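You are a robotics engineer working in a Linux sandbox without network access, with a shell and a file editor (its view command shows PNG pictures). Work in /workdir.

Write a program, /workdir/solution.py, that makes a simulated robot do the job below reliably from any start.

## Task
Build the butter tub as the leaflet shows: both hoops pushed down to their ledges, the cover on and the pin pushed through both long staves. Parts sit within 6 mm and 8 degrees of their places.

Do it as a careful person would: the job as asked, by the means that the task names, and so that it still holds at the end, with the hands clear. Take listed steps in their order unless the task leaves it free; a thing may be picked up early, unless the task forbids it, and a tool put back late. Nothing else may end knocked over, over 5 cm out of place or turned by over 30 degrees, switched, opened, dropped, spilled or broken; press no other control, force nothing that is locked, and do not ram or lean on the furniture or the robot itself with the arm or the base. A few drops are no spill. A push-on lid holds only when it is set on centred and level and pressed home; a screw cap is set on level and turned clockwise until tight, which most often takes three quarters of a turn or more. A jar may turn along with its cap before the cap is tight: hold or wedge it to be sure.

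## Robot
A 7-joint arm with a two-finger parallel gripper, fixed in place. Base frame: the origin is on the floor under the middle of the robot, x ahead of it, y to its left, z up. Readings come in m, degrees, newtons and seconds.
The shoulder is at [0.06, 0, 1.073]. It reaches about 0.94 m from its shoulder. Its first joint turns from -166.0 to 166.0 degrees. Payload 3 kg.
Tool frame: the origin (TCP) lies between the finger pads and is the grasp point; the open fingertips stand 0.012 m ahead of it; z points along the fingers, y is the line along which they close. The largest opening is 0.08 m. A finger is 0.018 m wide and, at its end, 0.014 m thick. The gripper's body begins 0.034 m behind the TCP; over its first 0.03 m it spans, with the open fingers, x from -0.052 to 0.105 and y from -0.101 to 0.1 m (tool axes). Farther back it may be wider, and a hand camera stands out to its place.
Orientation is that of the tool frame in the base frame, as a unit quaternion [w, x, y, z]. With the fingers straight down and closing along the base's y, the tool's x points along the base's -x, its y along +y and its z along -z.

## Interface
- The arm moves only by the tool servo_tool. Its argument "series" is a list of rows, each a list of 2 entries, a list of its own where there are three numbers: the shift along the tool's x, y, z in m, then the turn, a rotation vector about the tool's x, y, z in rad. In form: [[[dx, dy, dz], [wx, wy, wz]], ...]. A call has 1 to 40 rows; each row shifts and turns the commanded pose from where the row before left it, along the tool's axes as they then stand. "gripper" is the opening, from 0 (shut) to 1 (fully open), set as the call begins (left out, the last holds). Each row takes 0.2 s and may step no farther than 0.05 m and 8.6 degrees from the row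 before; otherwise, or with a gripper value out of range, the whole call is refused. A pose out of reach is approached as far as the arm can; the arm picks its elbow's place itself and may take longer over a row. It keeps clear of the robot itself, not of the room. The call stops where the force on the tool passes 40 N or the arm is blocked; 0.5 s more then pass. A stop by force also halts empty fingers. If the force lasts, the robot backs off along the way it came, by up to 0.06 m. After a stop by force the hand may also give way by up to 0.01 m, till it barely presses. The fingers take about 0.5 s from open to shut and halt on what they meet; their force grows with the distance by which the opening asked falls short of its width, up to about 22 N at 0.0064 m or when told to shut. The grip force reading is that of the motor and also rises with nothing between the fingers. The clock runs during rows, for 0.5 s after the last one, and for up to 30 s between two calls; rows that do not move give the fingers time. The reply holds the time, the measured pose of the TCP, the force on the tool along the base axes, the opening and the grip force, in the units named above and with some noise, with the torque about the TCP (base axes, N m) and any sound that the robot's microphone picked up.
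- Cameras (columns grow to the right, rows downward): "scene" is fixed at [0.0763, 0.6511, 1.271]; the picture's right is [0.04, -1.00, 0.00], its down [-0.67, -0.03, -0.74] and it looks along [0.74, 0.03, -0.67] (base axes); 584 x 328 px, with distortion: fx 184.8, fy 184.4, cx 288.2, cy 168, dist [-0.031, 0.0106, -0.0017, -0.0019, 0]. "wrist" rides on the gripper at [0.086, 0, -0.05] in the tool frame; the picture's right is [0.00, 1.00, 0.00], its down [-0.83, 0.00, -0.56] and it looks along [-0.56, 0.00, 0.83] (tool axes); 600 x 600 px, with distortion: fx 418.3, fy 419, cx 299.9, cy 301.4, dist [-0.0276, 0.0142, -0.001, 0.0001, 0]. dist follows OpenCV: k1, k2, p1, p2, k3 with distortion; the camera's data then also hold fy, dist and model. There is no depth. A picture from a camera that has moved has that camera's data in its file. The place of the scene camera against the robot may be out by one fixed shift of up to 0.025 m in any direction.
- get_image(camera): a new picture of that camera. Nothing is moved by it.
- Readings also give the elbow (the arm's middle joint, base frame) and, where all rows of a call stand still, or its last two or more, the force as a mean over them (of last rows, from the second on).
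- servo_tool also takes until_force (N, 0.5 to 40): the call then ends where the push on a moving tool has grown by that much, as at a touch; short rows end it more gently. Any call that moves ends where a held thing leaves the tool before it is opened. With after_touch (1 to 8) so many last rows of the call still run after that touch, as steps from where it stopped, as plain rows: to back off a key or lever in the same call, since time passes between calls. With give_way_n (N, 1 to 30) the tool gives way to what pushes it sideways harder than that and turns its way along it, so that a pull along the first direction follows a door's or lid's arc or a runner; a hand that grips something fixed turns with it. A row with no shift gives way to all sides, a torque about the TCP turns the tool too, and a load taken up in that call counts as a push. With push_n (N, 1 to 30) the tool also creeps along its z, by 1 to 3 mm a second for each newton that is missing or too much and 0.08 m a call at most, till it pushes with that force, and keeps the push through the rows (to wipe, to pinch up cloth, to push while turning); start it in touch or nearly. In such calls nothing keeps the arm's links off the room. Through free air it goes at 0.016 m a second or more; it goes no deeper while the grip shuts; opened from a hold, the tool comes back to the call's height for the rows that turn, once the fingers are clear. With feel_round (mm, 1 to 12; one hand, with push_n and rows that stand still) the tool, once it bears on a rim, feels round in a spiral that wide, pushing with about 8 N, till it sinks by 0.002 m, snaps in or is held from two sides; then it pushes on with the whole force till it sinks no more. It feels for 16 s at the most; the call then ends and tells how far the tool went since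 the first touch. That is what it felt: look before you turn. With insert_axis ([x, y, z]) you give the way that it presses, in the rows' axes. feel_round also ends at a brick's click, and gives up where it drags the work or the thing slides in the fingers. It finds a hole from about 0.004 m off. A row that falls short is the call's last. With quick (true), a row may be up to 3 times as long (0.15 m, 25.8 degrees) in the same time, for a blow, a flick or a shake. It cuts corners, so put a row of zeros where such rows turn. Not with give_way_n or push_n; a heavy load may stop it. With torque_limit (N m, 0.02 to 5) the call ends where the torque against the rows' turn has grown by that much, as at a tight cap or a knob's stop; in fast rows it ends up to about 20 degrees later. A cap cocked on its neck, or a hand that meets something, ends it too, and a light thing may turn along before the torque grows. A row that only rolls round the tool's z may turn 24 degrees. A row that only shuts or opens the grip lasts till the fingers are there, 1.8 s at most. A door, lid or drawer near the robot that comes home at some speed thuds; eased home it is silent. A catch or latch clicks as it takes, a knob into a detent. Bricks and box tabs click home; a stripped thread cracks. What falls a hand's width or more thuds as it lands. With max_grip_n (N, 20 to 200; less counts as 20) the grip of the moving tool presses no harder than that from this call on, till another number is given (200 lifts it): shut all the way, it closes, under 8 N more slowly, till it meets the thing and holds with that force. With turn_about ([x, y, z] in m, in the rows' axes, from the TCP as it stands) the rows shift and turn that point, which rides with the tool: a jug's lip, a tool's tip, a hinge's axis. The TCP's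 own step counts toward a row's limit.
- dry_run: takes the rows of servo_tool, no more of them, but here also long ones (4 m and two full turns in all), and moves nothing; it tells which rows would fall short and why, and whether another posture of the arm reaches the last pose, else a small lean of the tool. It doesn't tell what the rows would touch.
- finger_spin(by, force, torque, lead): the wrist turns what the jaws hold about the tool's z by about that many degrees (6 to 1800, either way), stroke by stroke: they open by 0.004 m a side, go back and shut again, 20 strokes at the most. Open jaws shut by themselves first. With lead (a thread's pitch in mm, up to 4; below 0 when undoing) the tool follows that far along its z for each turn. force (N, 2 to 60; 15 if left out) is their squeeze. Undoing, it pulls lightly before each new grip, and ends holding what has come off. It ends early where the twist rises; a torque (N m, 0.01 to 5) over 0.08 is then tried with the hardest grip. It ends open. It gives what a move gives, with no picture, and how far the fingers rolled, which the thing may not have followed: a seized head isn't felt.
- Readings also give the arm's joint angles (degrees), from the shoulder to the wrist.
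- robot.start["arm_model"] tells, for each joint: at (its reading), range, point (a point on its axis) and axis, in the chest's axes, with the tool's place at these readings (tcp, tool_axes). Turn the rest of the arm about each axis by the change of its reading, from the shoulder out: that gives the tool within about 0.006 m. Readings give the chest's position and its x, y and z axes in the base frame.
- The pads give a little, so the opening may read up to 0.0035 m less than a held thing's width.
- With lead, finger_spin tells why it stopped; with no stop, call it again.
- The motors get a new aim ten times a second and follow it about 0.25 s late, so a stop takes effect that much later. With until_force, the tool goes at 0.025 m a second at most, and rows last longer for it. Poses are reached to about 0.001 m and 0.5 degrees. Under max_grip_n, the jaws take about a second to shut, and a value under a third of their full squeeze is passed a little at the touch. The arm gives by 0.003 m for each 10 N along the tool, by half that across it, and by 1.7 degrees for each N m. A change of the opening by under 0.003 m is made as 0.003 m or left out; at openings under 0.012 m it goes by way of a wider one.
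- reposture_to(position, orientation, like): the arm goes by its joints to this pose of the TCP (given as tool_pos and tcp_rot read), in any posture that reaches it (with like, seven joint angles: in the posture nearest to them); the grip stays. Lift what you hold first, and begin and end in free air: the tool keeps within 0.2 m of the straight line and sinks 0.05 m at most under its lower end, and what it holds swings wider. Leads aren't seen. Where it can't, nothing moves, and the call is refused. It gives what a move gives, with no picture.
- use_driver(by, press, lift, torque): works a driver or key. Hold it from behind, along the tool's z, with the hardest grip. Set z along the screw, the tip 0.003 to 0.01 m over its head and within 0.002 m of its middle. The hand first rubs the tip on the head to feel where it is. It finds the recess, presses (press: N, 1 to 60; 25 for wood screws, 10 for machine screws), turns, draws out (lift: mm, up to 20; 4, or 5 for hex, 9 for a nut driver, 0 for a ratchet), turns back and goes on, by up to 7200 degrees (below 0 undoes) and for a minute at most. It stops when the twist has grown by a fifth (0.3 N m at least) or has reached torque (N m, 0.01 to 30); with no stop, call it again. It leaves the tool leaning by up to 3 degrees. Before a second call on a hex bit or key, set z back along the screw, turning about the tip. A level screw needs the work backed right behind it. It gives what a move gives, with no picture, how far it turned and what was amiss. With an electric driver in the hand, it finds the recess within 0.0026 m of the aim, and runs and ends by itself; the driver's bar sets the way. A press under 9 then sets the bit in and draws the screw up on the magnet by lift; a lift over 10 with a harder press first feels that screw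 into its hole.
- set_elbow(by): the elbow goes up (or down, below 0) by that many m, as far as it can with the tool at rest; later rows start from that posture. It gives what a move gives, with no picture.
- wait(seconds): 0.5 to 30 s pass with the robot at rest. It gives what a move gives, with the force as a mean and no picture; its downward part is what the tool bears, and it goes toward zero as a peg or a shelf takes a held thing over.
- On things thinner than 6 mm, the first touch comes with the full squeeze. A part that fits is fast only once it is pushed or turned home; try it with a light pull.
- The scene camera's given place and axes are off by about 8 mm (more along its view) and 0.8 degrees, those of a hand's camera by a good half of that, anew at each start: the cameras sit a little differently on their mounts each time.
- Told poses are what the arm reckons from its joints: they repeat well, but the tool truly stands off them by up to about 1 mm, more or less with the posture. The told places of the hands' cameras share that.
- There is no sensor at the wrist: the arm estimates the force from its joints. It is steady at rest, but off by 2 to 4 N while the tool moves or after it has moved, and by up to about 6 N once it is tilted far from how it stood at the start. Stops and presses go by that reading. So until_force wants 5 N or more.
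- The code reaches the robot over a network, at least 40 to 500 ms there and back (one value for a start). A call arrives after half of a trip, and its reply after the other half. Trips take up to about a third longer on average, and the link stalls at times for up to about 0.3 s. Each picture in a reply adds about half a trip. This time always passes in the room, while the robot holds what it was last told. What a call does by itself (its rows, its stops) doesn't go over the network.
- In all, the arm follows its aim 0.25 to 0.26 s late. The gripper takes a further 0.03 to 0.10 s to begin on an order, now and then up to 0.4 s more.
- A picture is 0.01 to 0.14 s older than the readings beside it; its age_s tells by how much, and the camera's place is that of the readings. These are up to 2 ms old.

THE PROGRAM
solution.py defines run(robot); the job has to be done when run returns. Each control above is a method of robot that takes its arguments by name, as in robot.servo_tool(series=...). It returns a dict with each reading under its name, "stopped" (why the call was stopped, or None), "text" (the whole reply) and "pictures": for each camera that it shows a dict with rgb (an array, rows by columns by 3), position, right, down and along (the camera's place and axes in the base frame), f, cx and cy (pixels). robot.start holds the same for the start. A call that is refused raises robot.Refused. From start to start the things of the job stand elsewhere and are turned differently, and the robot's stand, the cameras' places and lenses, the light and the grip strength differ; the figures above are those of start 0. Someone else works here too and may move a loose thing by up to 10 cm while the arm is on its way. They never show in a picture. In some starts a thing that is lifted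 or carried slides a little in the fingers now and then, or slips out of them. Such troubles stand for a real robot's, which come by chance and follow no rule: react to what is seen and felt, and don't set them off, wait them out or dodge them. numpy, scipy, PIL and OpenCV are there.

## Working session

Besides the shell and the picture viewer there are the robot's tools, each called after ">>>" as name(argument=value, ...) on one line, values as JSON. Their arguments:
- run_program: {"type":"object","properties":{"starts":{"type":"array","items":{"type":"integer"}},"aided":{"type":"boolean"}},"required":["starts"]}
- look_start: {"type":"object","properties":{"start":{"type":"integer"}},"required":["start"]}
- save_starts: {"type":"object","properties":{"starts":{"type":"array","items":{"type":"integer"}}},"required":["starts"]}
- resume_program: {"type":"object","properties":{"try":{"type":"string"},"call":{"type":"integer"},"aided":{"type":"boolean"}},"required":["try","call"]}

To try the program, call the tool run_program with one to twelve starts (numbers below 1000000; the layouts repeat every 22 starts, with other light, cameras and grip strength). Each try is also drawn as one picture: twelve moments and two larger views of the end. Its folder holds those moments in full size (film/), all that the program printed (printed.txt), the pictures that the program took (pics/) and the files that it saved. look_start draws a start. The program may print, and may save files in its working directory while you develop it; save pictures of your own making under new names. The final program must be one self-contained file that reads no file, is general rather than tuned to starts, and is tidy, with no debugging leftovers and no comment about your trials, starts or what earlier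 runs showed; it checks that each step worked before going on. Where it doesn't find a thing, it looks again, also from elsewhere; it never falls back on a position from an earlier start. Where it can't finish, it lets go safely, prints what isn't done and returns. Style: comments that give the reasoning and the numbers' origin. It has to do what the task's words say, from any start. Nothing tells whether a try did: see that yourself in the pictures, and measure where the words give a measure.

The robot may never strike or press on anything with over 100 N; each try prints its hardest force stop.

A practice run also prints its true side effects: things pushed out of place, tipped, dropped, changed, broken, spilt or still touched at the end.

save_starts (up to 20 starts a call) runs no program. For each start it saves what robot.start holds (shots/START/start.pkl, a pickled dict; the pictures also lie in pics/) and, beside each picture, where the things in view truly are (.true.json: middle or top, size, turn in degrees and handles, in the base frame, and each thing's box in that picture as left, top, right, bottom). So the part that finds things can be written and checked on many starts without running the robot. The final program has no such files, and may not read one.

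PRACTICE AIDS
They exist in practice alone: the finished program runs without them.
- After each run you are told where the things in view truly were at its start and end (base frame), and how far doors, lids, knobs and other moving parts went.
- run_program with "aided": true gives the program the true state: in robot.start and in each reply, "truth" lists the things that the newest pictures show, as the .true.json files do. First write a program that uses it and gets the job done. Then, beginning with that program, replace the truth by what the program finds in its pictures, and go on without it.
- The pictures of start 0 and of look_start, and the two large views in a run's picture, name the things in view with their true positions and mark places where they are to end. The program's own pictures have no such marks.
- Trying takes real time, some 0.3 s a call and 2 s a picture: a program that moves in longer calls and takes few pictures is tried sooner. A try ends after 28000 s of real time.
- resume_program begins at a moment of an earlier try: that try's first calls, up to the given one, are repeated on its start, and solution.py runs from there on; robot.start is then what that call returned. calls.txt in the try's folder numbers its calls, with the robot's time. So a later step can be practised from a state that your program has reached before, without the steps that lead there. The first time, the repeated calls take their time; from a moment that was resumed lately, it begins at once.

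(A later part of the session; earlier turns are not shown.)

```bash
cd /workdir/dev; cat src/86_hand.py
```

```text
# ------------------------------------------------------------------ handling the parts


class Hand:
    """Takes, carries, sets down and slides parts. Each step is checked by touch or by sight."""

    def __init__(self, scene):
        self.scene, self.arm = scene, scene.arm
        self.part = self.grip = self.width = None       # what it holds, and that part's pose in the tool frame

    @property
    def boxes(self):
        held = placed(self.grip, self.part.shape.boxes) if self.part else NO_BOXES
        return np.concatenate([hand_boxes(self.arm.opening), held])

    def go(self, q, goal):
        travel(self.arm, q, goal, self.boxes, self.scene.obstacles(self.part))

    def back_out(self):
        """If the hand stands so tightly that no way up is clear, it feels its way to where there is the most room."""
        arm, tool, obstacles = self.arm, self.boxes, self.scene.obstacles(self.part)
        if room_on_way(arm.q, tool, obstacles) > 0.02 or len(ways_up(arm.q, tool, obstacles)) > 1:
            return
        steps = [rise * UP + 0.06 * level_dir(a * DEG) for rise in (0.02, 0.1) for a in range(0, 360, 45)] + [0.1 * UP]
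        ways = [follow(arm.q, between(arm.T, shifted(arm.T, step), 0.02, 1)) for step in steps]
        merits = [-np.inf if way is None else room_on_way(way[-1], tool, obstacles) + 3 * room_on_way(way, tool, obstacles)
                  for way in ways]
        arm.feel(shifted(arm.T, steps[np.argmax(merits)]), force=8)

    def glance(self, part, views):
        """A last look, for someone may have moved the part meanwhile. Gives the small motion by which its pose changed."""
        scene, view, before = self.scene, self.arm.picture(), part.T
        here = scene.refit(part, [view], (4, 3, 2))
        if here.shown > 150 and (here.score < 0.3 or norm(here.middle - part.middle) > 6 * MM):
            scene.views = []
            raise Trouble(f"the {part.shape.name} seems to have moved")
        part.T = scene.refit(part, views + [view], (3, 2, 2)).T
        scene.views = []
        return part.T @ inv(before)

    def take(self, part, hold, views):
        arm = self.arm
        opening = opening_for(hold.width, PLAY)
        arm.grip(opening)
        # A symmetric part is from now on reckoned in the turn for which the grasp was planned.
        part.failed, part.T = [inv(hold.T) @ part.T @ T for T in part.failed], hold.T
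        goal = hold.T @ hold.grasp
        part.failed.append(hold.grasp)      # till it has been set down well
        self.go(hold.q_empty, shifted(goal, hold.way))
        goal = self.glance(part, views) @ goal
        # Where the bite is small, the fingertips go on till they feel what the part lies on.
        deeper = 2.5 * MM * hold.shallow
        arm.servo(shifted(goal, hold.way))
        if arm.feel(goal, shifted(goal, -deeper * UP)) < deeper + 2.5 * MM:
            arm.grip(0)
            self.width = hold.width
            if self.is_gripping():
                self.part, self.grip = part, inv(arm.T) @ part.T
                return self.lift(hold)
            arm.grip(opening)
        arm.feel(shifted(goal, hold.way), force=15)
        raise Trouble(f"the fingers did not get hold of the {part.shape.name}")

    def is_gripping(self):
        # The pads give by up to 3.5 mm.
        return max(self.width - 5 * MM, 0.35 * self.width) < self.arm.opening < self.width + 2.5 * MM

    def lift(self, hold):
        """Lift the part free, and see that it still sits well enough in the fingers to be carried."""
        arm, part, start, way, gripped = self.arm, self.part, self.arm.T, hold.laden[-1], self.grip
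        if arm.feel(shifted(start, 0.3 * way), force=14) > 4 * MM and self.is_gripping():
            arm.servo(start)
            self.let_go(hold.way)
            raise Trouble(f"the {part.shape.name} is caught on something")
        arm.servo(shifted(start, way), step=0.015)
        if not self.measure():
            arm.feel(start, force=6)
            self.let_go(hold.way)
            self.scene.look_round(part.middle)
            raise Trouble(f"the {part.shape.name} was not to be seen in the fingers")
        if apart(inv(gripped), inv(self.grip))[0] > 6 * MM and point_gaps(arm.T[None, :3, 3], part.boxes).min() > 3 * MM:
            raise Trouble(f"the {part.shape.name} has slid to the ends of the fingers")

    def measure(self):
        """See how the part sits in the fingers, for it may slide or swing. Gives the view, if it shows that."""
        arm, part, view = self.arm, self.part, self.arm.picture(with_fingers=True)
        if not self.is_gripping():
            self.part = None
            self.scene.forget(part)
            self.let_go(0.03 * UP)
            self.scene.look_round(arm.T[:3, 3], 0.16)
            raise Trouble(f"the {part.shape.name} slipped out of the fingers")
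        cover = np.concatenate([placed(arm.T, grown(fingers(arm.opening + MM), -0.5 * MM)), solid(self.scene.built.values())])
        held = held_pose(part.shape, arm.T, self.grip, view, cover)
        if held:
            if part.shape is PIN:       # its roll cannot be seen
                held.T = pose(axes(held.T[:3, 2], (arm.T @ self.grip)[:3, 0]), held.T[:3, 3])
            self.grip, part.T = inv(arm.T) @ held.T, held.T
        return held and view

    def best_drop(self, places):
        """The best hold in which the part, as it sits in the fingers, can be brought to one of the places; or None."""
        arm, obstacles = self.arm, self.scene.obstacles(self.part)
        grasp = Grasps(inv(self.grip)[None], np.array([self.width]), np.zeros(1), np.zeros(1), np.zeros(1, bool))
        for squeeze in (0, 1.5 * MM, 3 * MM):
            ends = drops(self.part.shape, grasp, places, obstacles, squeeze)
            for hold in ends:       # once the hand is there, it had better stay
                hold.cost -= close_to(shifted(hold.T, hold.laden[-1]), arm.T @ self.grip, 0.03, 15 * DEG)
            for _ in range(6):
                plan = cheapest([ends], obstacles)
                if not plan:
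                    break
                if route(arm.q, plan[0].q_laden, self.boxes, obstacles) is not None:
                    return plan[0]
                ends.remove(plan[0])
        return None

    def bring(self, places):
        """Carry the part to where the way into the best of the places begins; gives the hold and a view from there.

        If it has slid on the way, the hand may have to stand otherwise, so that is planned anew.
        """
        for allowed in (2, 2, 4, 5):
            grip, hold = self.grip, self.best_drop(places)
            if not hold:
                break
            try:
                self.go(hold.q_laden, shifted(hold.T @ hold.grasp, hold.laden[-1]))
            finally:
                view = self.measure()
            if not view:
                break
            if close_to(grip, self.grip, allowed * MM, allowed * DEG):
                return hold, view
        raise Trouble(f"held as it is, the {self.part.shape.name} cannot be put there")

    def put(self, places):
        """Set the part down in one of the places, and let go once it is felt to rest there. Gives the place."""
        arm, part = self.arm, self.part
        # If it catches on an edge, it tries a little to each side.
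        for aside in ((0, 0), (0, 0), (1.5, 0), (-1.5, 0), (0, 1.5), (0, -1.5)):
            hold, view = self.bring(places)
            place, places = hold.place, [hold.place]
            if place.frame is self.scene.board:
                self.scene.refit_board([view], self.in_front())
            elif not self.sees_tub(view):
                raise Trouble("the tub is not where it was")
            if self.enter(place, pose(p=(*np.multiply(aside, MM), 0)) @ inv(place.T) @ hold.T):
                held = arm.T @ self.grip
                part.T, part.failed = shifted(held, (place.T[2, 3] - held[2, 3]) * UP), []
                self.let_go(hold.way)
                return place
        self.scene.misses.append(places[0].T[:3, 3])
        raise Trouble(f"the {part.shape.name} does not go in")

    def in_front(self):
        """The boxes of the fingers and the held part, which hide some of the camera's view."""
        self.part.T = self.arm.T @ self.grip
        return grown(np.concatenate([placed(self.arm.T, fingers(self.arm.opening)), self.part.boxes]), MM)

    def sees_tub(self, view):
        return self.scene.refit_tub([view], self.in_front())

    def enter(self, place, local):
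        """Lead the held part to this pose in the place's frame. If it does not get there, lead it out again and give False."""
        arm, back = self.arm, unit(place.entry[0])
        offsets, passed, start, tub_seen = place.entry[::-1] + [np.zeros(3)], [arm.aim], place.frame.middle, True
        for leg in list(zip(offsets, offsets[1:])) if place.watched else [offsets]:
            last, grip = leg[-1] is offsets[-1], self.grip
            way = [shifted(place.T @ local @ inv(grip), offset) for offset in leg]
            arm.feel(*way, shifted(way[-1], -last * place.beyond * back), force=place.force if last else 6, step=0.004)
            passed += [T for T in way[:-1] if place.watched or dot(T[:3, 3] - arm.T[:3, 3], back) > -MM]
            off = arm.T[:3, 3] - way[-1][:3, 3]
            if place.slack < dot(off, back) < place.guided:
                # It binds. Drawn out again, it might take the tub along, so it gets a firmer push and is left to settle.
                arm.feel(way[-1], force=12, step=0.004)
                return True
            if dot(off, back) > place.slack or norm(np.cross(off, back)) > 3 * MM or not self.is_gripping():
                break
            if place.watched and not (last and place.beyond):       # a touch in the right place needs no look
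                view = arm.picture(with_fingers=True) if norm(leg[-1]) < place.hidden else self.measure()
                tub_seen = not view or self.sees_tub(view)
                pushed = dot(start - place.frame.middle, unit(leg[0] - leg[1]))
                if not tub_seen or pushed > 3 * MM or not close_to(grip, self.grip, 5 * MM, 4 * DEG):
                    break
        else:
            return True
        arm.feel(*passed[::-1], force=15)
        if not tub_seen:
            raise Trouble("the tub has moved")
        return False

    def put_anyhow(self):
        """However the part may hang, lower it over the roomiest spot in reach till it touches, and let go."""
        arm, scene = self.arm, self.scene
        x, y = np.meshgrid(np.arange(-0.36, 0.37, 0.03), np.arange(-0.15, 0.06, 0.03))
        spots = apply(scene.board.T, np.c_[x.ravel(), y.ravel(), 0 * x.ravel()])
        tall = boxes_of(p for p in scene.parts(self.part) if p is scene.tub or p.middle[2] > scene.floor + 0.05)
        low = np.concatenate([scene.board.boxes[1:], boxes_of(scene.parts(self.part, scene.board))])
        merit = (np.minimum(point_gaps(spots, np.concatenate([scene.clutter, tall])).min(1), 0.2)
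                 + np.minimum(point_gaps(spots, low).min(1), 0.1)
                 - np.maximum(0, out_from_shoulder(spots) - 0.62) - 0.1 * norm(spots - arm.T[:3, 3], axis=1))
        spot = spots[merit.argmax()]
        above = pose(axes(-UP, arm.T[:3, 0] - arm.T[:3, 2]), spot + 0.2 * UP)
        try:
            options = np.concatenate([postures(above @ pose(rot(2, a * DEG)))[:1] for a in range(0, 360, 45)])
            q = options[np.abs(options - arm.q).max(1).argmin()]
            self.go(q, tool_pose(q))
        finally:
            arm.feel(shifted(arm.T, (spot[2] + 0.012 - arm.T[2, 3]) * UP), force=6)
            scene.forget(self.part)
            self.let_go(0.06 * UP)
        scene.look_round(spot)

    def let_go(self, way):
        self.arm.grip(opening_for(self.width, RELEASE))
        self.part = None
        self.arm.feel(shifted(self.arm.aim, way), force=15)

    def withdraw(self):
        """End with an empty hand, clear of the work."""
        if self.part:
            self.put_anyhow()
        if self.scene.board:
            self.scene.rise()

    def straighten(self, stave, place):
        """Close the fingers round the top of a leaning stave, where that top belongs."""
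        arm, play = self.arm, 0.013
        grasps = grasps_of(stave.shape)
        grasps = grasps[(grasps.width < 9 * MM) & (grasps.T[:, 2, 2] < -0.97)]
        obstacles = self.scene.obstacles(stave)
        plan = cheapest([holds(place.T, grasps, play, [MM * UP], obstacles)], obstacles)
        if plan:
            goal, self.width = place.T @ plan[0].grasp, plan[0].width
            arm.grip(opening_for(self.width, play))
            self.go(plan[0].q_empty, shifted(goal, plan[0].way))
            if arm.feel(goal) < 2.5 * MM:
                arm.grip(0)
                stave.T = place.T
            self.let_go(plan[0].way)

    def push_hoop(self, shape, sides):
        """Push a hoop down from one of these sides. Gives how far over its ledge it stays, or None if there is no way."""
        arm, found = self.arm, pushing_way(self.scene, shape, sides)
        if not found:
            return None
        q, above, home = found
        arm.grip(0)
        self.go(q, above)
        arm.feel(shifted(home, -7 * MM * UP), force=10, step=0.004)
        height = arm.T[2, 3] - home[2, 3] + 1.5 * MM        # the pads and the ledge give by that much
        arm.servo(above)
        return height

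    def come_over(self, move, found, views):
        """Bring the shut fingers over the start of the path that was found for a slide or a push; gives that path."""
        self.scene.slides.append((move.part.T, move.end))
        if not found:
            raise Trouble(f"the fingers cannot get at the {move.part.shape.name} to move it")
        q, path = found
        self.arm.grip(0)
        self.go(q, shifted(path[0], 0.04 * UP))
        self.glance(move.part, views)
        return path

    def nudge(self, move, views):
        """Set the shut fingers down behind a lying part and push it, till it is there or meets something."""
        arm, part, way = self.arm, move.part, unit(move.step)
        path = self.come_over(move, nudging_path(self.scene, part, move.step), views)
        if arm.feel(path[0]) < 2 * MM:
            arm.feel(path[-1])
            part.T = shifted(part.T, max(0, dot(arm.T[:3, 3] - path[0, :3, 3], way) - NUDGE_GAP) * way)
        arm.feel(shifted(arm.T, 0.04 * UP - NUDGE_GAP * way), force=15)
        self.scene.look_round(part.middle)

    def slide(self, move, views):
        """Press the shut fingertips on a lying part, whose pads grip better than wood on wood, and slide it."""
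        arm, part = self.arm, move.part
        path = self.come_over(move, sliding_path(self.scene, part, move.motions), views)
        arm.feel(shifted(path[0], -7 * MM * UP), force=6, step=0.004)
        height = arm.T[2, 3] - path[0, 2, 3]
        if abs(height) < 6 * MM:
            if move.sinks:
                arm.servo(rest=3, push_n=8)
                arm.servo(*shifted(path[1:], height * UP), step=0.003, turn=2 * DEG, push_n=8, until_force=9)
            else:
                # The arm gives by 3 mm for each 10 N, so this presses with about 10 N.
                pressed = shifted(path, (height - 3 * MM) * UP)
                arm.servo(pressed[0])
                arm.feel(*pressed[1:], force=15)
        arm.aim = arm.T
        done = norm((arm.T[:3, 3] - path[-1, :3, 3])[:2]) < 0.01
        part.T = move.end if done else pose(arm.T[:3, :3], np.r_[arm.T[:2, 3], path[0, 2, 3]]) @ inv(path[0]) @ part.T
        arm.servo(shifted(arm.T, 0.04 * UP))
        self.scene.check(part)


def held_pose(shape, tool, grip, view, cover):
    """The held part as fitted to one view, from its last grip and from ways in which it may have slipped; or None."""
    def attempt(T, reaches):
        return rate(fit(Part(shape, T), [view], cover, reaches, LOOSE / 4), [view], cover)

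    def slipped(swings, tilts, shifts):
        return np.array([tool @ pose(rot(1, swing * DEG) @ rot(0, tilt * DEG), (x * MM, 0, z * MM)) @ grip
                         for swing, tilt, (x, z) in product(swings, tilts, shifts)])

    def likeliest(guesses, count):
        i = np.flatnonzero(shape.crease)[::2]
        along = shape.along[i] @ np.swapaxes(guesses[:, :3, :3], 1, 2)
        value, shown = view.evidence(apply(guesses, shape.points[i]), along, view.broad_edges())
        merit = np.minimum(value, 1).sum(1) / (shown.sum(1) + 0.3 * len(i))
        return [attempt(T, (8, 5, 3, 2, 2)) for T in guesses[np.argsort(-merit)[:count]]]

    def best(fits, least):
        # The part has to lie between the pads.
        fits = [f for f in fits if f.score > least and point_gaps(apply(tool, [0.008 * UP]), f.boxes).min() < 0.011]
        return likeliest_fit(fits, tool @ grip)

    close = [attempt(tool @ grip, reaches) for reaches in ((4, 3, 2, 2), (12, 8, 5, 3, 2, 2))]
    if shape in STAVES and not best(close, 0.78):
        # It may roll over its bevels, and at its end near the camera a millimetre is a dozen pixels.
        close += [attempt(tool @ grip @ nudged(np.eye(4), shape.middle, np.array([0, 0, along * MM, 0, 0, roll * DEG])),
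                          (30, 20, 14, 9, 6, 4, 3, 2, 2)) for roll in (0, -7, 7, -14, 14, -21, 21) for along in (0, -2.5, 2.5)]
    if not best(close, 0.66):
        down = -tool[2, [0, 2]]
        shifts = [d * down + step for d in range(0, 25, 3) for step in ((0, 0), (3, 0), (-3, 0), (0, 3), (0, -3))]
        close += likeliest(slipped(range(-9, 10, 3), range(-8, 9, 2), shifts), 20)
    if not best(close, 0.55):
        shifts = list(product(range(-15, 16, 3), repeat=2))
        close += [f for f in likeliest(slipped(np.arange(-90, 91, 2.5), [0], shifts), 15) if f.score > 0.6]
    return best(close, 0.45) or best([f for f in close if apart(f.T, tool @ grip)[0] < 2 * MM], 0.3)
```

```bash
cd /workdir/dev; cat src/90_job.py src/30_arm.py; cat log.sh; cat ex/res.py ex/full.py
```

```text
# ------------------------------------------------------------------ the job


class Job:
    def __init__(self, robot):
        self.arm = Arm(robot)
        self.scene = Scene(self.arm)
        self.hand = Hand(self.scene)

    def make(self, move, goals):
        """Make a planned move from what a close look shows. Gives the place that the part went to, if it was carried."""
        scene, hand, part = self.scene, self.hand, move.part
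        views = scene.check(part)
        if move.plan is None:
            return hand.slide(move, views) if move.step is None else hand.nudge(move, views)
        place = move.plan[1].place
        places = [goal for goal in goals if goal.name == place.name] or [place]
        move = carry(scene, part, places)
        if not move:
            raise Trouble(f"seen closely, the {part.shape.name} cannot be taken as planned")
        hand.take(part, move.plan[0], views)
        return hand.put(places)

    def at_a_loss(self, shape):
        """With no move to make, look closely at the parts of this kind, for they may be false finds, and then everywhere."""
        self.scene.slides = self.scene.slides[-1:]
        for part in [p for p in self.scene.loose if p.shape is shape]:
            part.failed = part.failed[-1:]
            self.scene.check(part)
        self.scene.look_everywhere()
        raise Trouble(f"no {shape.name} can be taken")

    def recover(self):
        """After a trouble, what the hand holds is put somewhere safe, and the tub is looked at anew."""
        scene, hand = self.scene, self.hand
        hand.back_out()
        if not hand.part:
            return
        for choose in (stations, lying_places):
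            if hand.part:
                places = choose(scene, hand.part)
                for place in places:
                    place.cost += 10 * norm(place.T[:3, 3] - hand.part.middle)
                with reported():
                    hand.put(places)
        if hand.part:
            hand.put_anyhow()
        self.check_tub()

    def check_tub(self):
        """Look whether the staves stand in their places; in doubt, look again from all sides."""
        scene = self.scene
        scene.sort_out()
        views = scene.look_into_tub()
        doubtful = scene.review_tub(views, 0.3) and LIGHT_HOOP not in scene.built
        if doubtful or not all(scene.update(scene.built[shape], views) for shape in (COVER, PIN) if shape in scene.built):
            scene.look_round(scene.tub.middle)
        scene.sort_out()

    def straighten_staves(self):
        """A stave that leans inward by over 2.5 degrees is in its neighbour's way, so it is set upright."""
        scene = self.scene
        for k, stave in scene.built.items():
            place = groove_place(scene, k, 0.7)
            if apply(inv(place.T) @ stave.T, stave.shape.height * UP)[0] < -0.045 * stave.shape.height:
                self.hand.straighten(stave, place)

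    def next_stave(self):
        """One move toward the next stave of the leaflet: the two long ones, those at the back, those in front.

        Of the short ones, those beside a long one come first, while their other side is still free.
        """
        scene = self.scene
        empty = [k for k in (0, 5, 1, 4, 2, 3, 6, 9, 7, 8) if k not in scene.built]
        shape = stave_for(empty[0])
        goals = [place for k in (empty[:1] if shape is SHORT else empty) if stave_for(k) is shape
                 for place in groove_places(scene, k)]
        move = clearing_move(scene) or next_move(scene, shape, goals)
        place = self.make(move or self.at_a_loss(shape), goals)
        if place and place.name is not None:
            self.check_tub()
            self.straighten_staves()

    def fit_part(self, shape):
        """One move toward putting a hoop, the cover or the pin on the tub."""
        scene = self.scene
        if shape is PIN:
            scene.look_at_holes()
        goals = final_places(scene, shape)
        if self.make(next_move(scene, shape, goals) or self.at_a_loss(shape), goals) in goals:
            self.check_tub()

    def push_hoop(self, shape):
        """A hoop that is pushed on one side locks, so it is pushed from four sides in turn, till it is felt on its ledge on all."""
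        scene, heights = self.scene, []
        for sides in 3 * [(234, 252, 270), (54, 72, 90), (306, 288, 270), (126, 108, 90)]:
            heights.append(self.hand.push_hoop(shape, sides))
            felt = [height for height in heights[-4:] if height is not None]
            if len(heights) >= 4 and felt and max(felt) < 2.5 * MM:
                break
        else:
            raise Trouble(f"the {shape.name} does not go down to its ledge")
        if max(felt) < -4 * MM:
            scene.forget(scene.built[shape])
            scene.look_round(scene.tub.middle)
            raise Trouble(f"the {shape.name} is not on the tub")
        scene.pushed.add(shape)
        for k in range(10):
            scene.built[k].T = groove_place(scene, k, HOOPED_LEAN).T
        self.check_tub()

    def steps_left(self):
        """What the leaflet still asks for, in its order: the words for each step and the way to get on with it."""
        scene = self.scene
        steps = [("finding the parts", scene.survey, self.scene.surveyed),
                 ("the staves", self.next_stave, all(k in scene.built for k in range(10)))]
        for shape in HOOPS + (COVER, PIN):
            steps.append((f"putting the {shape.name} on", partial(self.fit_part, shape), shape in scene.built))
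            if shape in HOOPS:
                steps.append((f"pushing the {shape.name} down", partial(self.push_hoop, shape), shape in scene.pushed))
        return [(words, step) for words, step, done in steps if not done]

    def build(self):
        """The job takes some 30 moves. It is given up after 200, or after 30 without progress."""
        best, idle = np.inf, 0
        for _ in range(200):
            left = self.steps_left()
            still = len(left) - len(self.scene.built)
            best, idle = min(best, still), (idle + 1) * (still >= best)
            if not left or idle > 30:
                break
            with reported():
                left[0][1]()
            with reported():
                self.recover()


@contextmanager
def reported():
    """Whatever goes wrong in a step is told, and the job goes on from a new look."""
    try:
        yield
    except Exception as trouble:
        print(f"{type(trouble).__name__}: {trouble}.")


def run(robot):
    job = Job(robot)
    job.build()
    with reported():
        job.hand.withdraw()
    left = [words for words, _ in job.steps_left()]
    print(f"Not done: {', '.join(left)}." if left else "The tub is built.")
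# ------------------------------------------------------------------ the arm's kinematics and bulk
# Link vectors with all joints at 0, as they follow from robot.start["arm_model"].

SHOULDER = np.array([0.06, 0.0, 1.073])
UPPER_ARM = np.array([0.0825, 0.0, 0.316])
FOREARM = np.array([-0.0825, 0.0, 0.384])
WRIST_TO_TCP = np.array([-0.088, 0.0, 0.207])
LIMITS = DEG * np.array([[-164, 164], [-99, 99], [-164, 164], [6, 174],
                         [-164, 164], [-33, 179], [-209, 119]], float)
FULL_OPENING = 0.08

# The hand in the tool frame. The outer spans are the data sheet's; the steps
# between them were measured in pictures of the hand.
HAND = np.array([
    box((-21, 21), (-101, 101), (-64, -34)),     # body, near the fingers
    box((-26, 26), (-104, 102), (-104, -64)),    # body, behind
    box((-32, 32), (-70, 70), (-104, -76)),      # body, round the flange
    box((-52, -20), (-23, 23), (-95, -46)),      # box on its back
    box((72, 106), (-17, 17), (-85, -44)),       # camera
    box((30, 80), (-8, 8), (-108, -66)),         # camera's stalk
    box((-45, 45), (-102, 45), (-158, -100)),    # flange with its grip
])
WRIST_BULK = np.array([box((-132, 48), (-56, 56), (-82, 51))])
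FOREARM_BULK = np.array([box((-56, 56), (-60, 130), (-260, 53))])
# The robot's own column, the pole on the back left corner of its stand, and that stand, in the base frame.
ROBOT_BULK = np.array([box((-160, 150), (-95, 95), (700, 1200)), box((-200, -145), (142, 198), (700, 1800)),
                       box((-160, 160), (-150, 150), (600, 760))])
# The wrist camera in the tool frame: its right, down and along axes and its place.
CAMERA = pose(axes((-0.56, 0, 0.83), (0, 1, 0)), (0.086, 0, -0.05))


def fingers(opening):
    """Each finger as three boxes: it is 14 mm thick at its end and 27 mm at its root."""
    y = opening / 2 / MM
    return np.array([box((-w, w), (s * y, s * (y + thick)), z) for s in (-1, 1)
                     for w, thick, z in ((9, 14, (0, 12)), (9.5, 18, (-12, 0)), (11, 27, (-34, -12)))])


def hand_boxes(opening):
    return np.concatenate([fingers(opening), HAND])


def chain(q):
    """The frames after each joint, and the places of elbow, wrist and TCP."""
    frames = [rot(2, q[..., 0])]
    for joint, axis in enumerate((1, 2, 1, 2, 1, 2), 1):
        frames.append(frames[-1] @ rot(axis, q[..., joint]))
    elbow = SHOULDER + frames[2] @ UPPER_ARM
    wrist = elbow + frames[3] @ FOREARM
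    return frames, elbow, wrist, wrist + frames[5] @ WRIST_TO_TCP


def tool_pose(q):
    frames, _, _, tcp = chain(q)
    return pose(frames[6], tcp)


def joint_axes(q):
    """The direction of each joint's axis, and a point on it."""
    frames, elbow, wrist, tcp = chain(q)
    return np.array([F[:, 2 - k % 2] for k, F in enumerate(frames)]), np.array([SHOULDER] * 3 + [elbow, wrist, wrist, tcp])


def clears_pole(q):
    """The arm itself keeps the middle of its elbow 0.15 m from the pole's axis."""
    return norm((chain(q)[1] - ROBOT_BULK[1, 3])[..., :2], axis=-1) > 0.158


def link_boxes(q):
    frames, _, wrist, _ = chain(q)
    return np.concatenate([placed(pose(frames[5], wrist), WRIST_BULK),
                           placed(pose(frames[4], wrist), FOREARM_BULK)], -3)


def joint_room(q):
    return np.minimum(q - LIMITS[:, 0], LIMITS[:, 1] - q)


def posture_cost(q):
    """Low for an upright elbow, far from the joints' stops and from full stretch (joint 4 at 27 degrees)."""
    return (0.5 * q[..., 2] ** 2 + 0.1 * q[..., 4] ** 2
            + 15 * (np.maximum(0, 0.35 - joint_room(q)) ** 2).sum(-1)
            + 8 * np.maximum(0, 55 * DEG - q[..., 3]) ** 2)


def in_reach(T):
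    """A quick test for many poses: the flange, 0.207 m behind the TCP, gets no farther than 0.8 m from the shoulder."""
    return norm(T[..., :3, 3] - WRIST_TO_TCP[2] * T[..., :3, 2] - SHOULDER, axis=-1) < 0.8


def postures(T, steps=110):
    """All postures that reach a pose, best first. For a given joint 7 the rest has a closed form."""
    q7 = np.linspace(*LIMITS[6], steps)
    R6 = T[:3, :3] @ rot(2, -q7)
    to_wrist = T[:3, 3] - R6 @ WRIST_TO_TCP - SHOULDER
    a, b = norm(UPPER_ARM), norm(FOREARM)
    straight = np.arctan2(UPPER_ARM[0], UPPER_ARM[2]) - np.arctan2(FOREARM[0], FOREARM[2])
    with np.errstate(invalid="ignore"):
        q4 = straight + np.arccos((dot(to_wrist, to_wrist) - a * a - b * b) / (2 * a * b))
        in4 = rot(1, -q4) @ UPPER_ARM + FOREARM
        in6 = (to_wrist[:, None] @ R6)[:, 0]
        q5 = np.arcsin(-in6[:, 1] / in4[:, 0])
    k = np.tile(np.flatnonzero(np.isfinite(q5)), 2)
    q5 = q5[k]
    q5[len(k) // 2:] = -q5[len(k) // 2:] % (2 * np.pi) - np.pi
    q6 = np.arctan2(in4[k, 0] * np.cos(q5), in4[k, 2]) - np.arctan2(in6[k, 0], in6[k, 2])
    q6 = (q6 + np.pi / 2) % (2 * np.pi) - np.pi / 2
    R3 = R6[k] @ rot(1, -q6) @ rot(2, -q5) @ rot(1, -q4[k])
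    q = np.concatenate([np.stack([
        np.arctan2(s * R3[:, 1, 2], s * R3[:, 0, 2]), s * np.arccos(np.clip(R3[:, 2, 2], -1, 1)),
        np.arctan2(s * R3[:, 2, 1], -s * R3[:, 2, 0]), q4[k], q5, q6, q7[k]], -1) for s in (1, -1)])
    q = q[(joint_room(q).min(1) > 6 * DEG) & (q[:, 3] > 36 * DEG) & (np.abs(q[:, 2]) < 75 * DEG)]
    q = q[clears_pole(q)]
    return q[np.argsort(posture_cost(q))]


def few_postures(T):
    """Up to four of the better postures for a pose, which differ well from one another."""
    q = postures(T)
    return q[::min(7, len(q) // 4 + 1)][:4]


def follow(q, poses):
    """The postures along close-set poses by least joint motion, as the servo goes; None if it cannot."""
    out = []
    for T in poses:
        before = q
        for _ in range(10):
            frames, _, _, tcp = chain(q)
            E = T[:3, :3] @ frames[6].T
            error = np.r_[T[:3, 3] - tcp, (E - E.T)[[2, 0, 1], [1, 2, 0]] / 2]
            if norm(error) < 0.002:
                break
            spin, pivots = joint_axes(q)
            J = np.hstack([np.cross(spin, tcp - pivots), spin]).T
            free = J.T * np.clip(joint_room(q) / (14 * DEG), 0, 1)[:, None] ** 4       # a joint near its stop does less
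            q = q + free @ np.linalg.solve(J @ free + 2e-5 * np.eye(6), error)
        else:
            return None
        if joint_room(q).min() < 2 * DEG or q[3] < 32 * DEG or np.abs(q - before).max() > 25 * DEG:
            return None
        out.append(q)
    return np.array(out) if clears_pole(np.array(out)).all() else None


#!/bin/bash
# log.sh RUN [pattern]
f=/workdir/runs/$1/trace.txt; [ -f $f ] || f=/workdir/runs/$1/printed.txt
grep -v '^checkpoint' $f | sed 's/stopped in row.*changed.*/touch/' | cut -c1-${W:-140} | grep -E "${2:-.}"
def run(robot):
    robot = Counted(robot, CALL); trace(robot)
    job = restore('/workdir/runs/RUN/cp_CALL.pkl', robot); scene = job.scene
    scene.views = []; job.arm.aim = np.eye(4); job.arm.note(robot.start)
    n = [0]; rec = Job.recover
    def limited(j):
        n[0] += 1; rec(j)
        if n[0] > int(os.environ.get('STEPS', 2)): raise KeyboardInterrupt
    Job.recover = limited
    try: job.build()
    except KeyboardInterrupt: pass
    job.hand.withdraw()
    print([w for w, _ in job.steps_left()])
    print([(x['name'], x['centre'], x['tilt']) for x in robot.last.get('truth', []) if 'stave' not in x['name']])
_run = run
_print = print
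_notes = []
def print(*a, **k):
    with open('trace.txt', 'a') as f: _print(*a, **k, file=f)
    s = ' '.join(map(str, a))
    if any(w in s for w in ('Trouble', 'BUG', 'ENTER', 'STOP', 'BOARD', 'NUDGE', 'Not done', 'is built')): _notes.append(s.strip()[:100])
def run(robot):
    robot = Counted(robot); trace(robot)
    _run(robot)
    _print('\n'.join(_notes[-14:]))
```

```bash
cd /workdir/dev; W=190 ./log.sh 046_start264 | head -90; echo ------; W=190 ./log.sh 045_start267 'STOP|Trouble|MOVE|NUDGE' | head -70
```

```text
[119 t195 c2] MOVE short stave (6,-164,16) up [ 0.82 -0.58  0.  ] -> slide -10 (226,-164,7) cinf
   update short stave True s0.76 2 [ 0.3  0.1 -0.3] [-0.1 -0.1  0.1]
   glance [-0.  -0.1 -0.1]
  [131 t214 c2] STOP servo_tool [-0.4  0.4  0.6] stopped in row 11: the force on the tool passed its limit at 40 N (the readings are from after the stop); the commanded pose is now the measu
   feel short 11.8 F [-0.4  0.4  0.6] stopped in row 11: the force on the tool passed it
   update short stave False s0.76 2 [0. 0. 0.] [-0.  0.  0.]
   update light hoop True s0.70 4 [ 0.1 -0.  -0. ] [-0.1  0.  -0. ]
   update short stave True s0.70 3 [ 1.4  5.7 -4.1] [ 4.4 -0.7  0.7]
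   update short stave False s0.76 6 [0. 0. 0.] [-0.  0.  0.]
   update short stave True s0.68 3 [ -0.7   1.9 -11.4] [ 0.7  1.5 -7.2]
[163 t254 c4] SEARCH 7 missing {} strays 0 UNSEEN [] UNTRUE []
[163 t254 c4] Trouble: the short stave was not where it had been seen
[163 t254 c7] MOVE short stave (-66,-134,22) up [0.97 0.03 0.26] -> None (-210,5,62) c2.2
   update short stave True s0.70 2 [-0.6 -0.   0.1] [ 0.1 -0.2 -0.8]
  take w40 at [14.  0. 90.] way [-0.79  0.   -0.62] down -0.92 
   glance [0.  0.1 0.1]
   held s0.78   [180 t282 c8] in hand gap 39.1 True [ 1.   0.2 -0.2] [ 0.5 -0.5  0.2]
   held s0.76   [183 t289 c8] in hand gap 37.8 True [-0.5 -0.4 -0.4] [-0.2  0.4 13. ]
   held s0.78   [186 t292 c9] in hand gap 37.8 True [ 0.4 -0.   0. ] [-0.1 -0.   0.1]
   feel short 1.5 F [-1.   1.1  3.1] touch
[189 t301 c10] MOVE short stave (-73,-97,6) up [-1.   -0.06 -0.07] -> None (190,-175,6) c4.0
   update short stave True s0.70 2 [ 0.3  0.2 -0.1] [ 0.1 -0.2  0.3]
  take w42 at [-3.  0. 34.] way [0.91 0.   0.42] down -0.93 shallow
   glance [-0.1 -0.2  0.2]
   feel short 1.8 F [0.3 1.6 2.3] touch
   held s0.71   [206 t328 c11] in hand gap 40.5 True [-0.8  0.7  0.6] [0.9 0.5 1.3]
   held s0.70   [210 t334 c11] in hand gap 40.5 True [ 0.1 -1.   0.4] [ 0.  -0.1 -0.6]
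   feel short 2.5 F [-0.5  1.5  2.9] touch
['the staves', 'putting the light hoop on', 'pushing the light hoop down', 'putting the dark hoop on', 'pushing the dark hoop down', 'putting the cover on', 'putting the pin on']
[('light hoop', [0.735, 0.149, 0.738], 0), ('dark hoop', [0.756, -0.138, 0.738], 0), ('tub cover', [0.897, 0.043, 0.746], 0), ('locking pin', [0.575, 0.455, 0.733], 6), ('tub bottom', [0.594
------
[86 t96 c47] MOVE short stave (-112,-10,63) up [-0.  0.  1.] -> None (-375,5,63) c1.5
[111 t164 c49] MOVE long stave (-377,-131,25) up [-1.   -0.04 -0.02] -> 5 (-64,-0,95) c0.8
[149 t220 c52] MOVE long stave (-497,-174,-2) up [-0.97  0.22 -0.07] -> None (-155,-135,90) c2.5
[175 t261 c55] MOVE long stave (-153,-134,90) up [-0.  0.  1.] -> 0 (65,2,95) c0.2
[214 t321 c58] MOVE short stave (-208,93,63) up [-0. -0.  1.] -> 1 (51,40,67) c1.5
[251 t371 c61] MOVE short stave (-375,5,63) up [-0. -0.  1.] -> 4 (-51,40,67) c1.5
[288 t426 c66] MOVE short stave (-300,-90,25) up [ 0.95 -0.13  0.28] -> None (-320,5,63) c2.0
[315 t467 c68] MOVE short stave (-320,5,62) up [-0. -0.  1.] -> 2 (18,61,67) c0.4
[350 t519 c72] MOVE short stave (-240,-96,24) up [-0.96  0.02  0.29] -> None (-375,5,63) c2.0
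[378 t561 c74] MOVE short stave (-375,5,63) up [0. 0. 1.] -> 3 (-20,60,67) c0.5
[418 t623 c78] MOVE short stave (-144,89,7) up [-0.99 -0.09 -0.07] -> None (-375,-135,63) c3.6
[446 t670 c79] MOVE short stave (-375,-135,62) up [-0.  0.  1.] -> 6 (-51,-40,67) c1.7
[478 t717 c83] MOVE short stave (128,-127,7) up [-0.99 -0.08 -0.07] -> None (-210,5,63) c2.9
[505 t758 c85] MOVE short stave (-210,5,63) up [-0.01 -0.    1.  ] -> 9 (53,-37,67) c1.5
[522 t778 c86] Trouble: the short stave has slid to the ends of the fingers
[537 t798 c88] MOVE short stave (-209,5,62) up [0. 0. 1.] -> 9 (53,-38,67) c1.5
[578 t856 c91] MOVE short stave (-346,101,6) up [-0.99  0.06 -0.1 ] -> None (-375,-135,63) c3.0
[605 t897 c94] MOVE short stave (-375,-135,63) up [-0. -0.  1.] -> 7 (-17,-61,67) c0.4
[638 t942 c97] MOVE short stave (-446,2,-1) up [-0.95  0.31 -0.07] -> None (-375,-135,63) c3.4
[644 t952 c97] Trouble: seen closely, the short stave cannot be taken as planned
[644 t952 c99] MOVE short stave (-447,2,-1) up [-0.95  0.29 -0.07] -> slide 0 (-451,-9,-1) cinf
[659 t974 c100] MOVE short stave (-452,-6,-4) up [-1.   -0.06 -0.07] -> slide 0 (-479,21,-4) cinf
[673 t994 c101] MOVE short stave (-476,23,-4) up [-0.99 -0.09 -0.07] -> None (-375,5,63) c3.1
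  [679 t1005 c101] STOP servo_tool [0.6 1.6 0.5] stopped in row 13: the force on the tool passed its limit at 40 N (the readings are from after the stop); the commanded pose is now the measu
[693 t1024 c102] MOVE short stave (-375,4,63) up [-0.  0.  1.] -> 8 (22,-59,68) c0.5
[727 t1071 c105] MOVE light hoop (175,25,8) up [0. 0. 1.] -> light hoop (0,0,132) c0.3
[802 t1195 c108] MOVE dark hoop (338,-137,9) up [-0. -0.  1.] -> dark hoop (1,1,132) c0.2
[876 t1313 c111] MOVE cover (405,72,16) up [-0.  0.  1.] -> slide 0 (378,45,16) cinf
[897 t1344 c112] MOVE cover (379,46,15) up [-0. -0.  1.] -> cover (1,0,138) c1.0
[944 t1411 c118] MOVE pin (-14,-160,17) up [-1.    0.02 -0.  ] -> pin (5,0,163) c0.3
```

```bash
cd /workdir/dev; cat src/60_motion.py; sed -n 1,20p /workdir/runs/046_start264/calls.txt; grep -nE '^(12[0-9]|13[0-5]) ' /workdir/runs/046_start264/calls.txt;  W=190 ./log.sh 045_start267 | grep -A14 '^\[673'; grep -E '^(67[0-9]|68[0-5]) ' /workdir/runs/045_start267/calls.txt
```

```text
# ------------------------------------------------------------------ moving the arm


class Trouble(Exception):
    """A step did not go as planned; the caller looks again and tries anew."""


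class Arm:
    """The robot's controls in terms of true poses in the base frame."""

    def __init__(self, robot):
        self.robot = robot
        self.calibration = Calibration()
        self.aim = self.error = np.eye(4)
        self.note(robot.start)

    def note(self, reply):
        w, x, y, z = reply["tcp_rot"]
        self.q = np.array(reply["joint angles"]) * DEG
        commanded, self.error = inv(self.error) @ self.aim, self.calibration.arm_error(self.q)
        self.aim = self.error @ commanded
        self.T = self.error @ pose(Rotation.from_quat([x, y, z, w]).as_matrix(), reply["tool_pos"])
        self.opening = reply["finger_gap"]
        self.force = np.array(reply.get("mean force", reply["force"]))
        self.stopped = reply["stopped"]
        # Rows count from the commanded pose, which the tool follows to within 1 mm and 0.5 degrees.
        if self.stopped or not close_to(self.aim, self.T, 1.6 * MM, 0.8 * DEG):
            self.aim = self.T

    def call(self, control, aim, **arguments):
        try:
            reply = getattr(self.robot, control)(**arguments)
        except self.robot.Refused as refusal:
            raise Trouble(f"{control} was refused: {refusal}") from refusal
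        self.aim = aim
        self.note(reply)

    def servo(self, *goals, step=0.04, turn=8 * DEG, rest=0, **options):
        """Straight ways from goal to goal, in rows of 0.2 s, and so many rows at rest after them."""
        way = [self.aim]
        for goal in goals:
            way += list(between(way[-1], goal, step, turn))
        way = np.array(way + way[-1:] * rest)
        moves = inv(way[:-1]) @ way[1:]
        rows = np.stack([moves[:, :3, 3], to_rotvec(moves[:, :3, :3])], 1).round(7).tolist()
        for first in range(0, len(rows), 40):
            self.call("servo_tool", way[min(first + 40, len(rows))], series=rows[first:first + 40], **options)
            if self.stopped:
                break

    def grip(self, opening, **options):
        self.servo(rest=1, gripper=float(np.clip(opening / FULL_OPENING, 0, 1)), **options)

    def swing(self, q):
        """Go by the joints; False if the arm stops or picks a posture of its own.

        Pieces of 80 degrees at most keep the tool on the way that was checked; refused ones are halved.
        """
        longest = 80 * DEG
        while True:
            pieces = np.ceil(np.abs((q - self.q) * [1, 1, 1, 1, 1, 1, 0.5]).max() / longest + 1e-9)
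            via = self.q + (q - self.q) / pieces
            T = tool_pose(via)
            x, y, z, w = Rotation.from_matrix(T[:3, :3]).as_quat().tolist()
            try:
                self.call("reposture_to", self.error @ T, position=T[:3, 3].tolist(), orientation=[w, x, y, z],
                          like=(via / DEG).tolist())
            except Trouble:
                if longest < 15 * DEG:
                    raise
                longest /= 2
                continue
            as_asked = not self.stopped and np.abs(self.q - via).max() < 0.5 * longest
            if pieces == 1 or not as_asked:
                return as_asked

    def feel(self, *goals, force=7, step=0.005):
        """Go gently till a touch; gives how far short of the last goal the tool has stopped."""
        self.servo(*goals, step=step, until_force=force)
        return apart(self.T, goals[-1])[0]

    def picture(self, with_fingers=False):
        # A picture may be 0.14 s older than its readings, so the hand has to be at rest.
        self.servo(rest=1)
        return View(self.robot.get_image(camera="wrist")["pictures"]["wrist"], self.calibration, self.q,
                    None if with_fingers else self.opening)


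def room_on_way(q, tool, obstacles, far=0.03):
    """The least gap of the tool's boxes and the wrist's links over a run of postures."""
    boxes = np.concatenate([placed(tool_pose(q), tool), link_boxes(q)], -3)
    return gaps(boxes, obstacles, far).min() if clears_pole(q).all() else -far


def joint_line(a, b):
    n = int(np.ceil(np.abs(b - a).max() / (4 * DEG))) + 2
    return np.linspace(a, b, n)


def straight_way(q, goal, tool, obstacles, margin):
    """The postures of a straight servo move if it keeps the margin, or half the gap at its ends; else None."""
    way = follow(q, between(tool_pose(q), goal, 0.02, 8 * DEG))
    if way is None:
        return None
    ends = room_on_way(np.array([q, way[-1]]), tool, obstacles, 0.04)
    return way if room_on_way(way, tool, obstacles) >= min(margin, ends / 2, ends - 0.5 * MM) else None


def ways_up(q, tool, obstacles):
    """Postures that a straight move up from q reaches, lowest first; far out it also draws the hand in."""
    T = tool_pose(q)
    inward = unit((SHOULDER - T[:3, 3]) * [1, 1, 0])
    found = [q]
    for rise in (0.03, 0.06, 0.09, 0.12, 0.15, 0.19, 0.24, 0.3):
        for pull in (0, 0.35, 0.8, -0.4):
            way = straight_way(q, shifted(T, rise * (UP + pull * inward)), tool, obstacles, 0.01)
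            if way is not None and room_on_way(way[-1], tool, obstacles) > 0.01:
                found.append(way[-1])
                break
    return found


def route(start, goal, tool, obstacles, leeway=8 * DEG):
    """A clear way between two postures: [] for a straight move, else the postures between which to swing.

    A straight move will do if it leaves elbow and wrist within the leeway of the goal's.
    """
    way = straight_way(start, tool_pose(goal), tool, obstacles, 0.02)
    if way is not None and np.abs(way[-1] - goal)[3:].max() < leeway:
        return []
    ups, downs = ways_up(start, tool, obstacles), ways_up(goal, tool, obstacles)
    # The lower the way, the less far a part falls if it slips.
    pairs = sorted(product(ups, downs), key=lambda pair: norm(chain(np.array(pair))[3][:, 2] - SHOULDER[2] + 0.35))
    # The way may also lead through postures with the hand high and drawn in: over its start, midway, over its goal.
    over = [np.array([heading(chain(q)[3] - SHOULDER), -10 * DEG, 0, 95 * DEG, 0, 85 * DEG, q[6]]) for q in (start, goal)]
    routes = [[up, *vias, down] for vias in ([], [np.mean(over, 0)], over[:1], over[1:], over)
              for up, down in (pairs[::-1] if vias else pairs)]

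    @lru_cache(maxsize=None)
    def leg_room(a, b):
        return room_on_way(joint_line(np.array(a), np.array(b)), tool, obstacles, 0.05)

    def room(stops):
        return min(leg_room(tuple(a), tuple(b)) for a, b in zip(stops, stops[1:]))

    stops = next((stops for stops in routes if room(stops) > 0.028), None) or max(routes, key=room)
    return stops if room(stops) > 0.015 else None


def travel(arm, q, goal, tool, obstacles):
    """Bring the tool to the goal pose in about the posture q. If the arm goes its own way, the rest is planned anew."""
    for leeway in (8 * DEG, 45 * DEG, np.pi, None):
        stops = leeway and route(arm.q, q, tool, obstacles, leeway)
        if stops is None:
            raise Trouble("no clear way for the arm")
        if stops and np.abs(stops[0] - arm.q).max() > 1e-6:
            arm.servo(tool_pose(stops[0]))
        if all(not arm.stopped and arm.swing(stop) for stop in stops[1:]) or arm.stopped:
            break
    if not arm.stopped and not close_to(arm.T, goal, 1.5 * MM, 1 * DEG):
        arm.servo(goal)
    if arm.stopped or apart(arm.T, goal)[0] > 6 * MM:
        raise Trouble(f"the arm did not get there: {arm.stopped}")


def viewpoints(arm, eye, target, tool, obstacles, rolls=None):
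    """Postures that put the camera at the eye, looking at the target, the nearest first."""
    look = unit(target - eye)
    base = axes(look, np.cross(eye - SHOULDER, UP))
    found = []
    for roll in np.arange(-180, 180, 20) * DEG if rolls is None else rolls:
        T = pose(base @ rot(2, roll), eye) @ inv(CAMERA)
        q = postures(T)
        if len(q):
            cost = posture_cost(q) + 0.5 * np.abs((q - arm.q) * [1, 1, 1, 1, 1, 1, 0.6]).max(1)
            found.append((cost.min(), q[cost.argmin()], T))
    found.sort(key=lambda f: f[0])
    return (f for f in found if room_on_way(f[1], tool, obstacles) > 0.02)


def look(arm, eye, target, obstacles, rolls=None):
    """Take a picture from about this eye: nearer the robot or higher where it has to be. None if there is no way."""
    tool = hand_boxes(arm.opening)
    inward = unit((SHOULDER - eye) * [1, 1, 0])
    for pull, rise in ((0, 0), (0, 0.04), (0.05, 0), (0.05, 0.06), (0.1, 0), (0.1, 0.1), (0.16, 0.03), (0.24, 0.03)):
        for _, (_, q, T) in zip(range(2), viewpoints(arm, eye + pull * inward + rise * UP, target, tool, obstacles, rolls)):
            try:
                travel(arm, q, T, tool, obstacles)
            except Trouble:
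                continue
            return arm.picture()
    return None


1 0.9 s servo_tool
2 1.1 s get_image
3 3.5 s servo_tool
4 6.3 s reposture_to
5 8.9 s reposture_to
6 9.9 s servo_tool
7 10.2 s get_image
8 13.7 s reposture_to
9 16.3 s reposture_to
10 17.3 s servo_tool
11 17.5 s get_image
12 20.8 s reposture_to
13 21.8 s servo_tool
14 22.1 s get_image
15 26.8 s servo_tool
16 27.8 s servo_tool
17 28.1 s get_image
18 32.4 s servo_tool
19 33.4 s servo_tool
20 33.7 s get_image
120:120 199.2 s servo_tool
121:121 200.2 s servo_tool
122:122 200.5 s get_image
123:123 203.2 s servo_tool
124:124 204.2 s servo_tool
125:125 204.5 s get_image
126:126 205.9 s servo_tool
127:127 208.4 s reposture_to
128:128 209.5 s servo_tool
129:129 210.4 s servo_tool
130:130 210.7 s get_image
131:131 213.8 s servo_tool
132:132 215.2 s servo_tool
133:133 217.2 s servo_tool
134:134 218.4 s servo_tool
135:135 219.4 s servo_tool
[673 t994 c101] MOVE short stave (-476,23,-4) up [-0.99 -0.09 -0.07] -> None (-375,5,63) c3.1
   update short stave True s0.85 2 [0. 0. 0.] [ 0. -0.  0.]
  take w40 at [-4. -1. 71.] way [ 0.94  0.08 -0.34] down -0.91 shallow
   glance [0.  0.1 0.1]
  [679 t1005 c101] STOP servo_tool [0.6 1.6 0.5] stopped in row 13: the force on the tool passed its limit at 40 N (the readings are from after the stop); the commanded pose is now the measu
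   feel short 1.6 F [0.6 1.6 0.5] stopped in row 13: the force on the tool passed it
   held s0.82   [684 t1010 c102] in hand gap 38.8 True [-0.3 -0.3  0.1] [ 0.2 -0.  -0.1]
   held s0.90   [690 t1017 c102] in hand gap 38.8 True [-0.3  1.1  0.4] [-0.   0.   0.1]
[693 t1024 c102] MOVE short stave (-375,4,63) up [-0.  0.  1.] -> 8 (22,-59,68) c0.5
   update short stave True s0.75 2 [-0.2 -0.  -0.4] [-0.  -0.1  0.3]
  take w8 at [  4.   0. 111.] way [ 0.  0. -1.] down -1.00 
   glance [ 0.5 -0.4  0.7]
   held s0.78   [710 t1045 c103] in hand gap 7.5 True [ 0.1 -0.3 -0.4] [-0.1  0.  -0.1]
   held s0.74   [715 t1052 c104] in hand gap 7.5 True [ 0.1 -0.8  0. ] [-0.1 -0.1 -0. ]
   tub True s0.66 [-0.1 -0.6 -0. ] [ 0.  -0.  -0.1]
670 990.4 s get_image
671 992.7 s servo_tool
672 993.5 s servo_tool
673 993.6 s get_image
674 995.7 s servo_tool
675 999.7 s reposture_to
676 1000.5 s servo_tool
677 1000.6 s get_image
678 1001.6 s servo_tool
679 1005.0 s servo_tool
680 1006.0 s servo_tool
681 1007.4 s servo_tool
682 1008.7 s servo_tool
683 1009.5 s servo_tool
684 1009.6 s get_image
685 1010.9 s servo_tool
```

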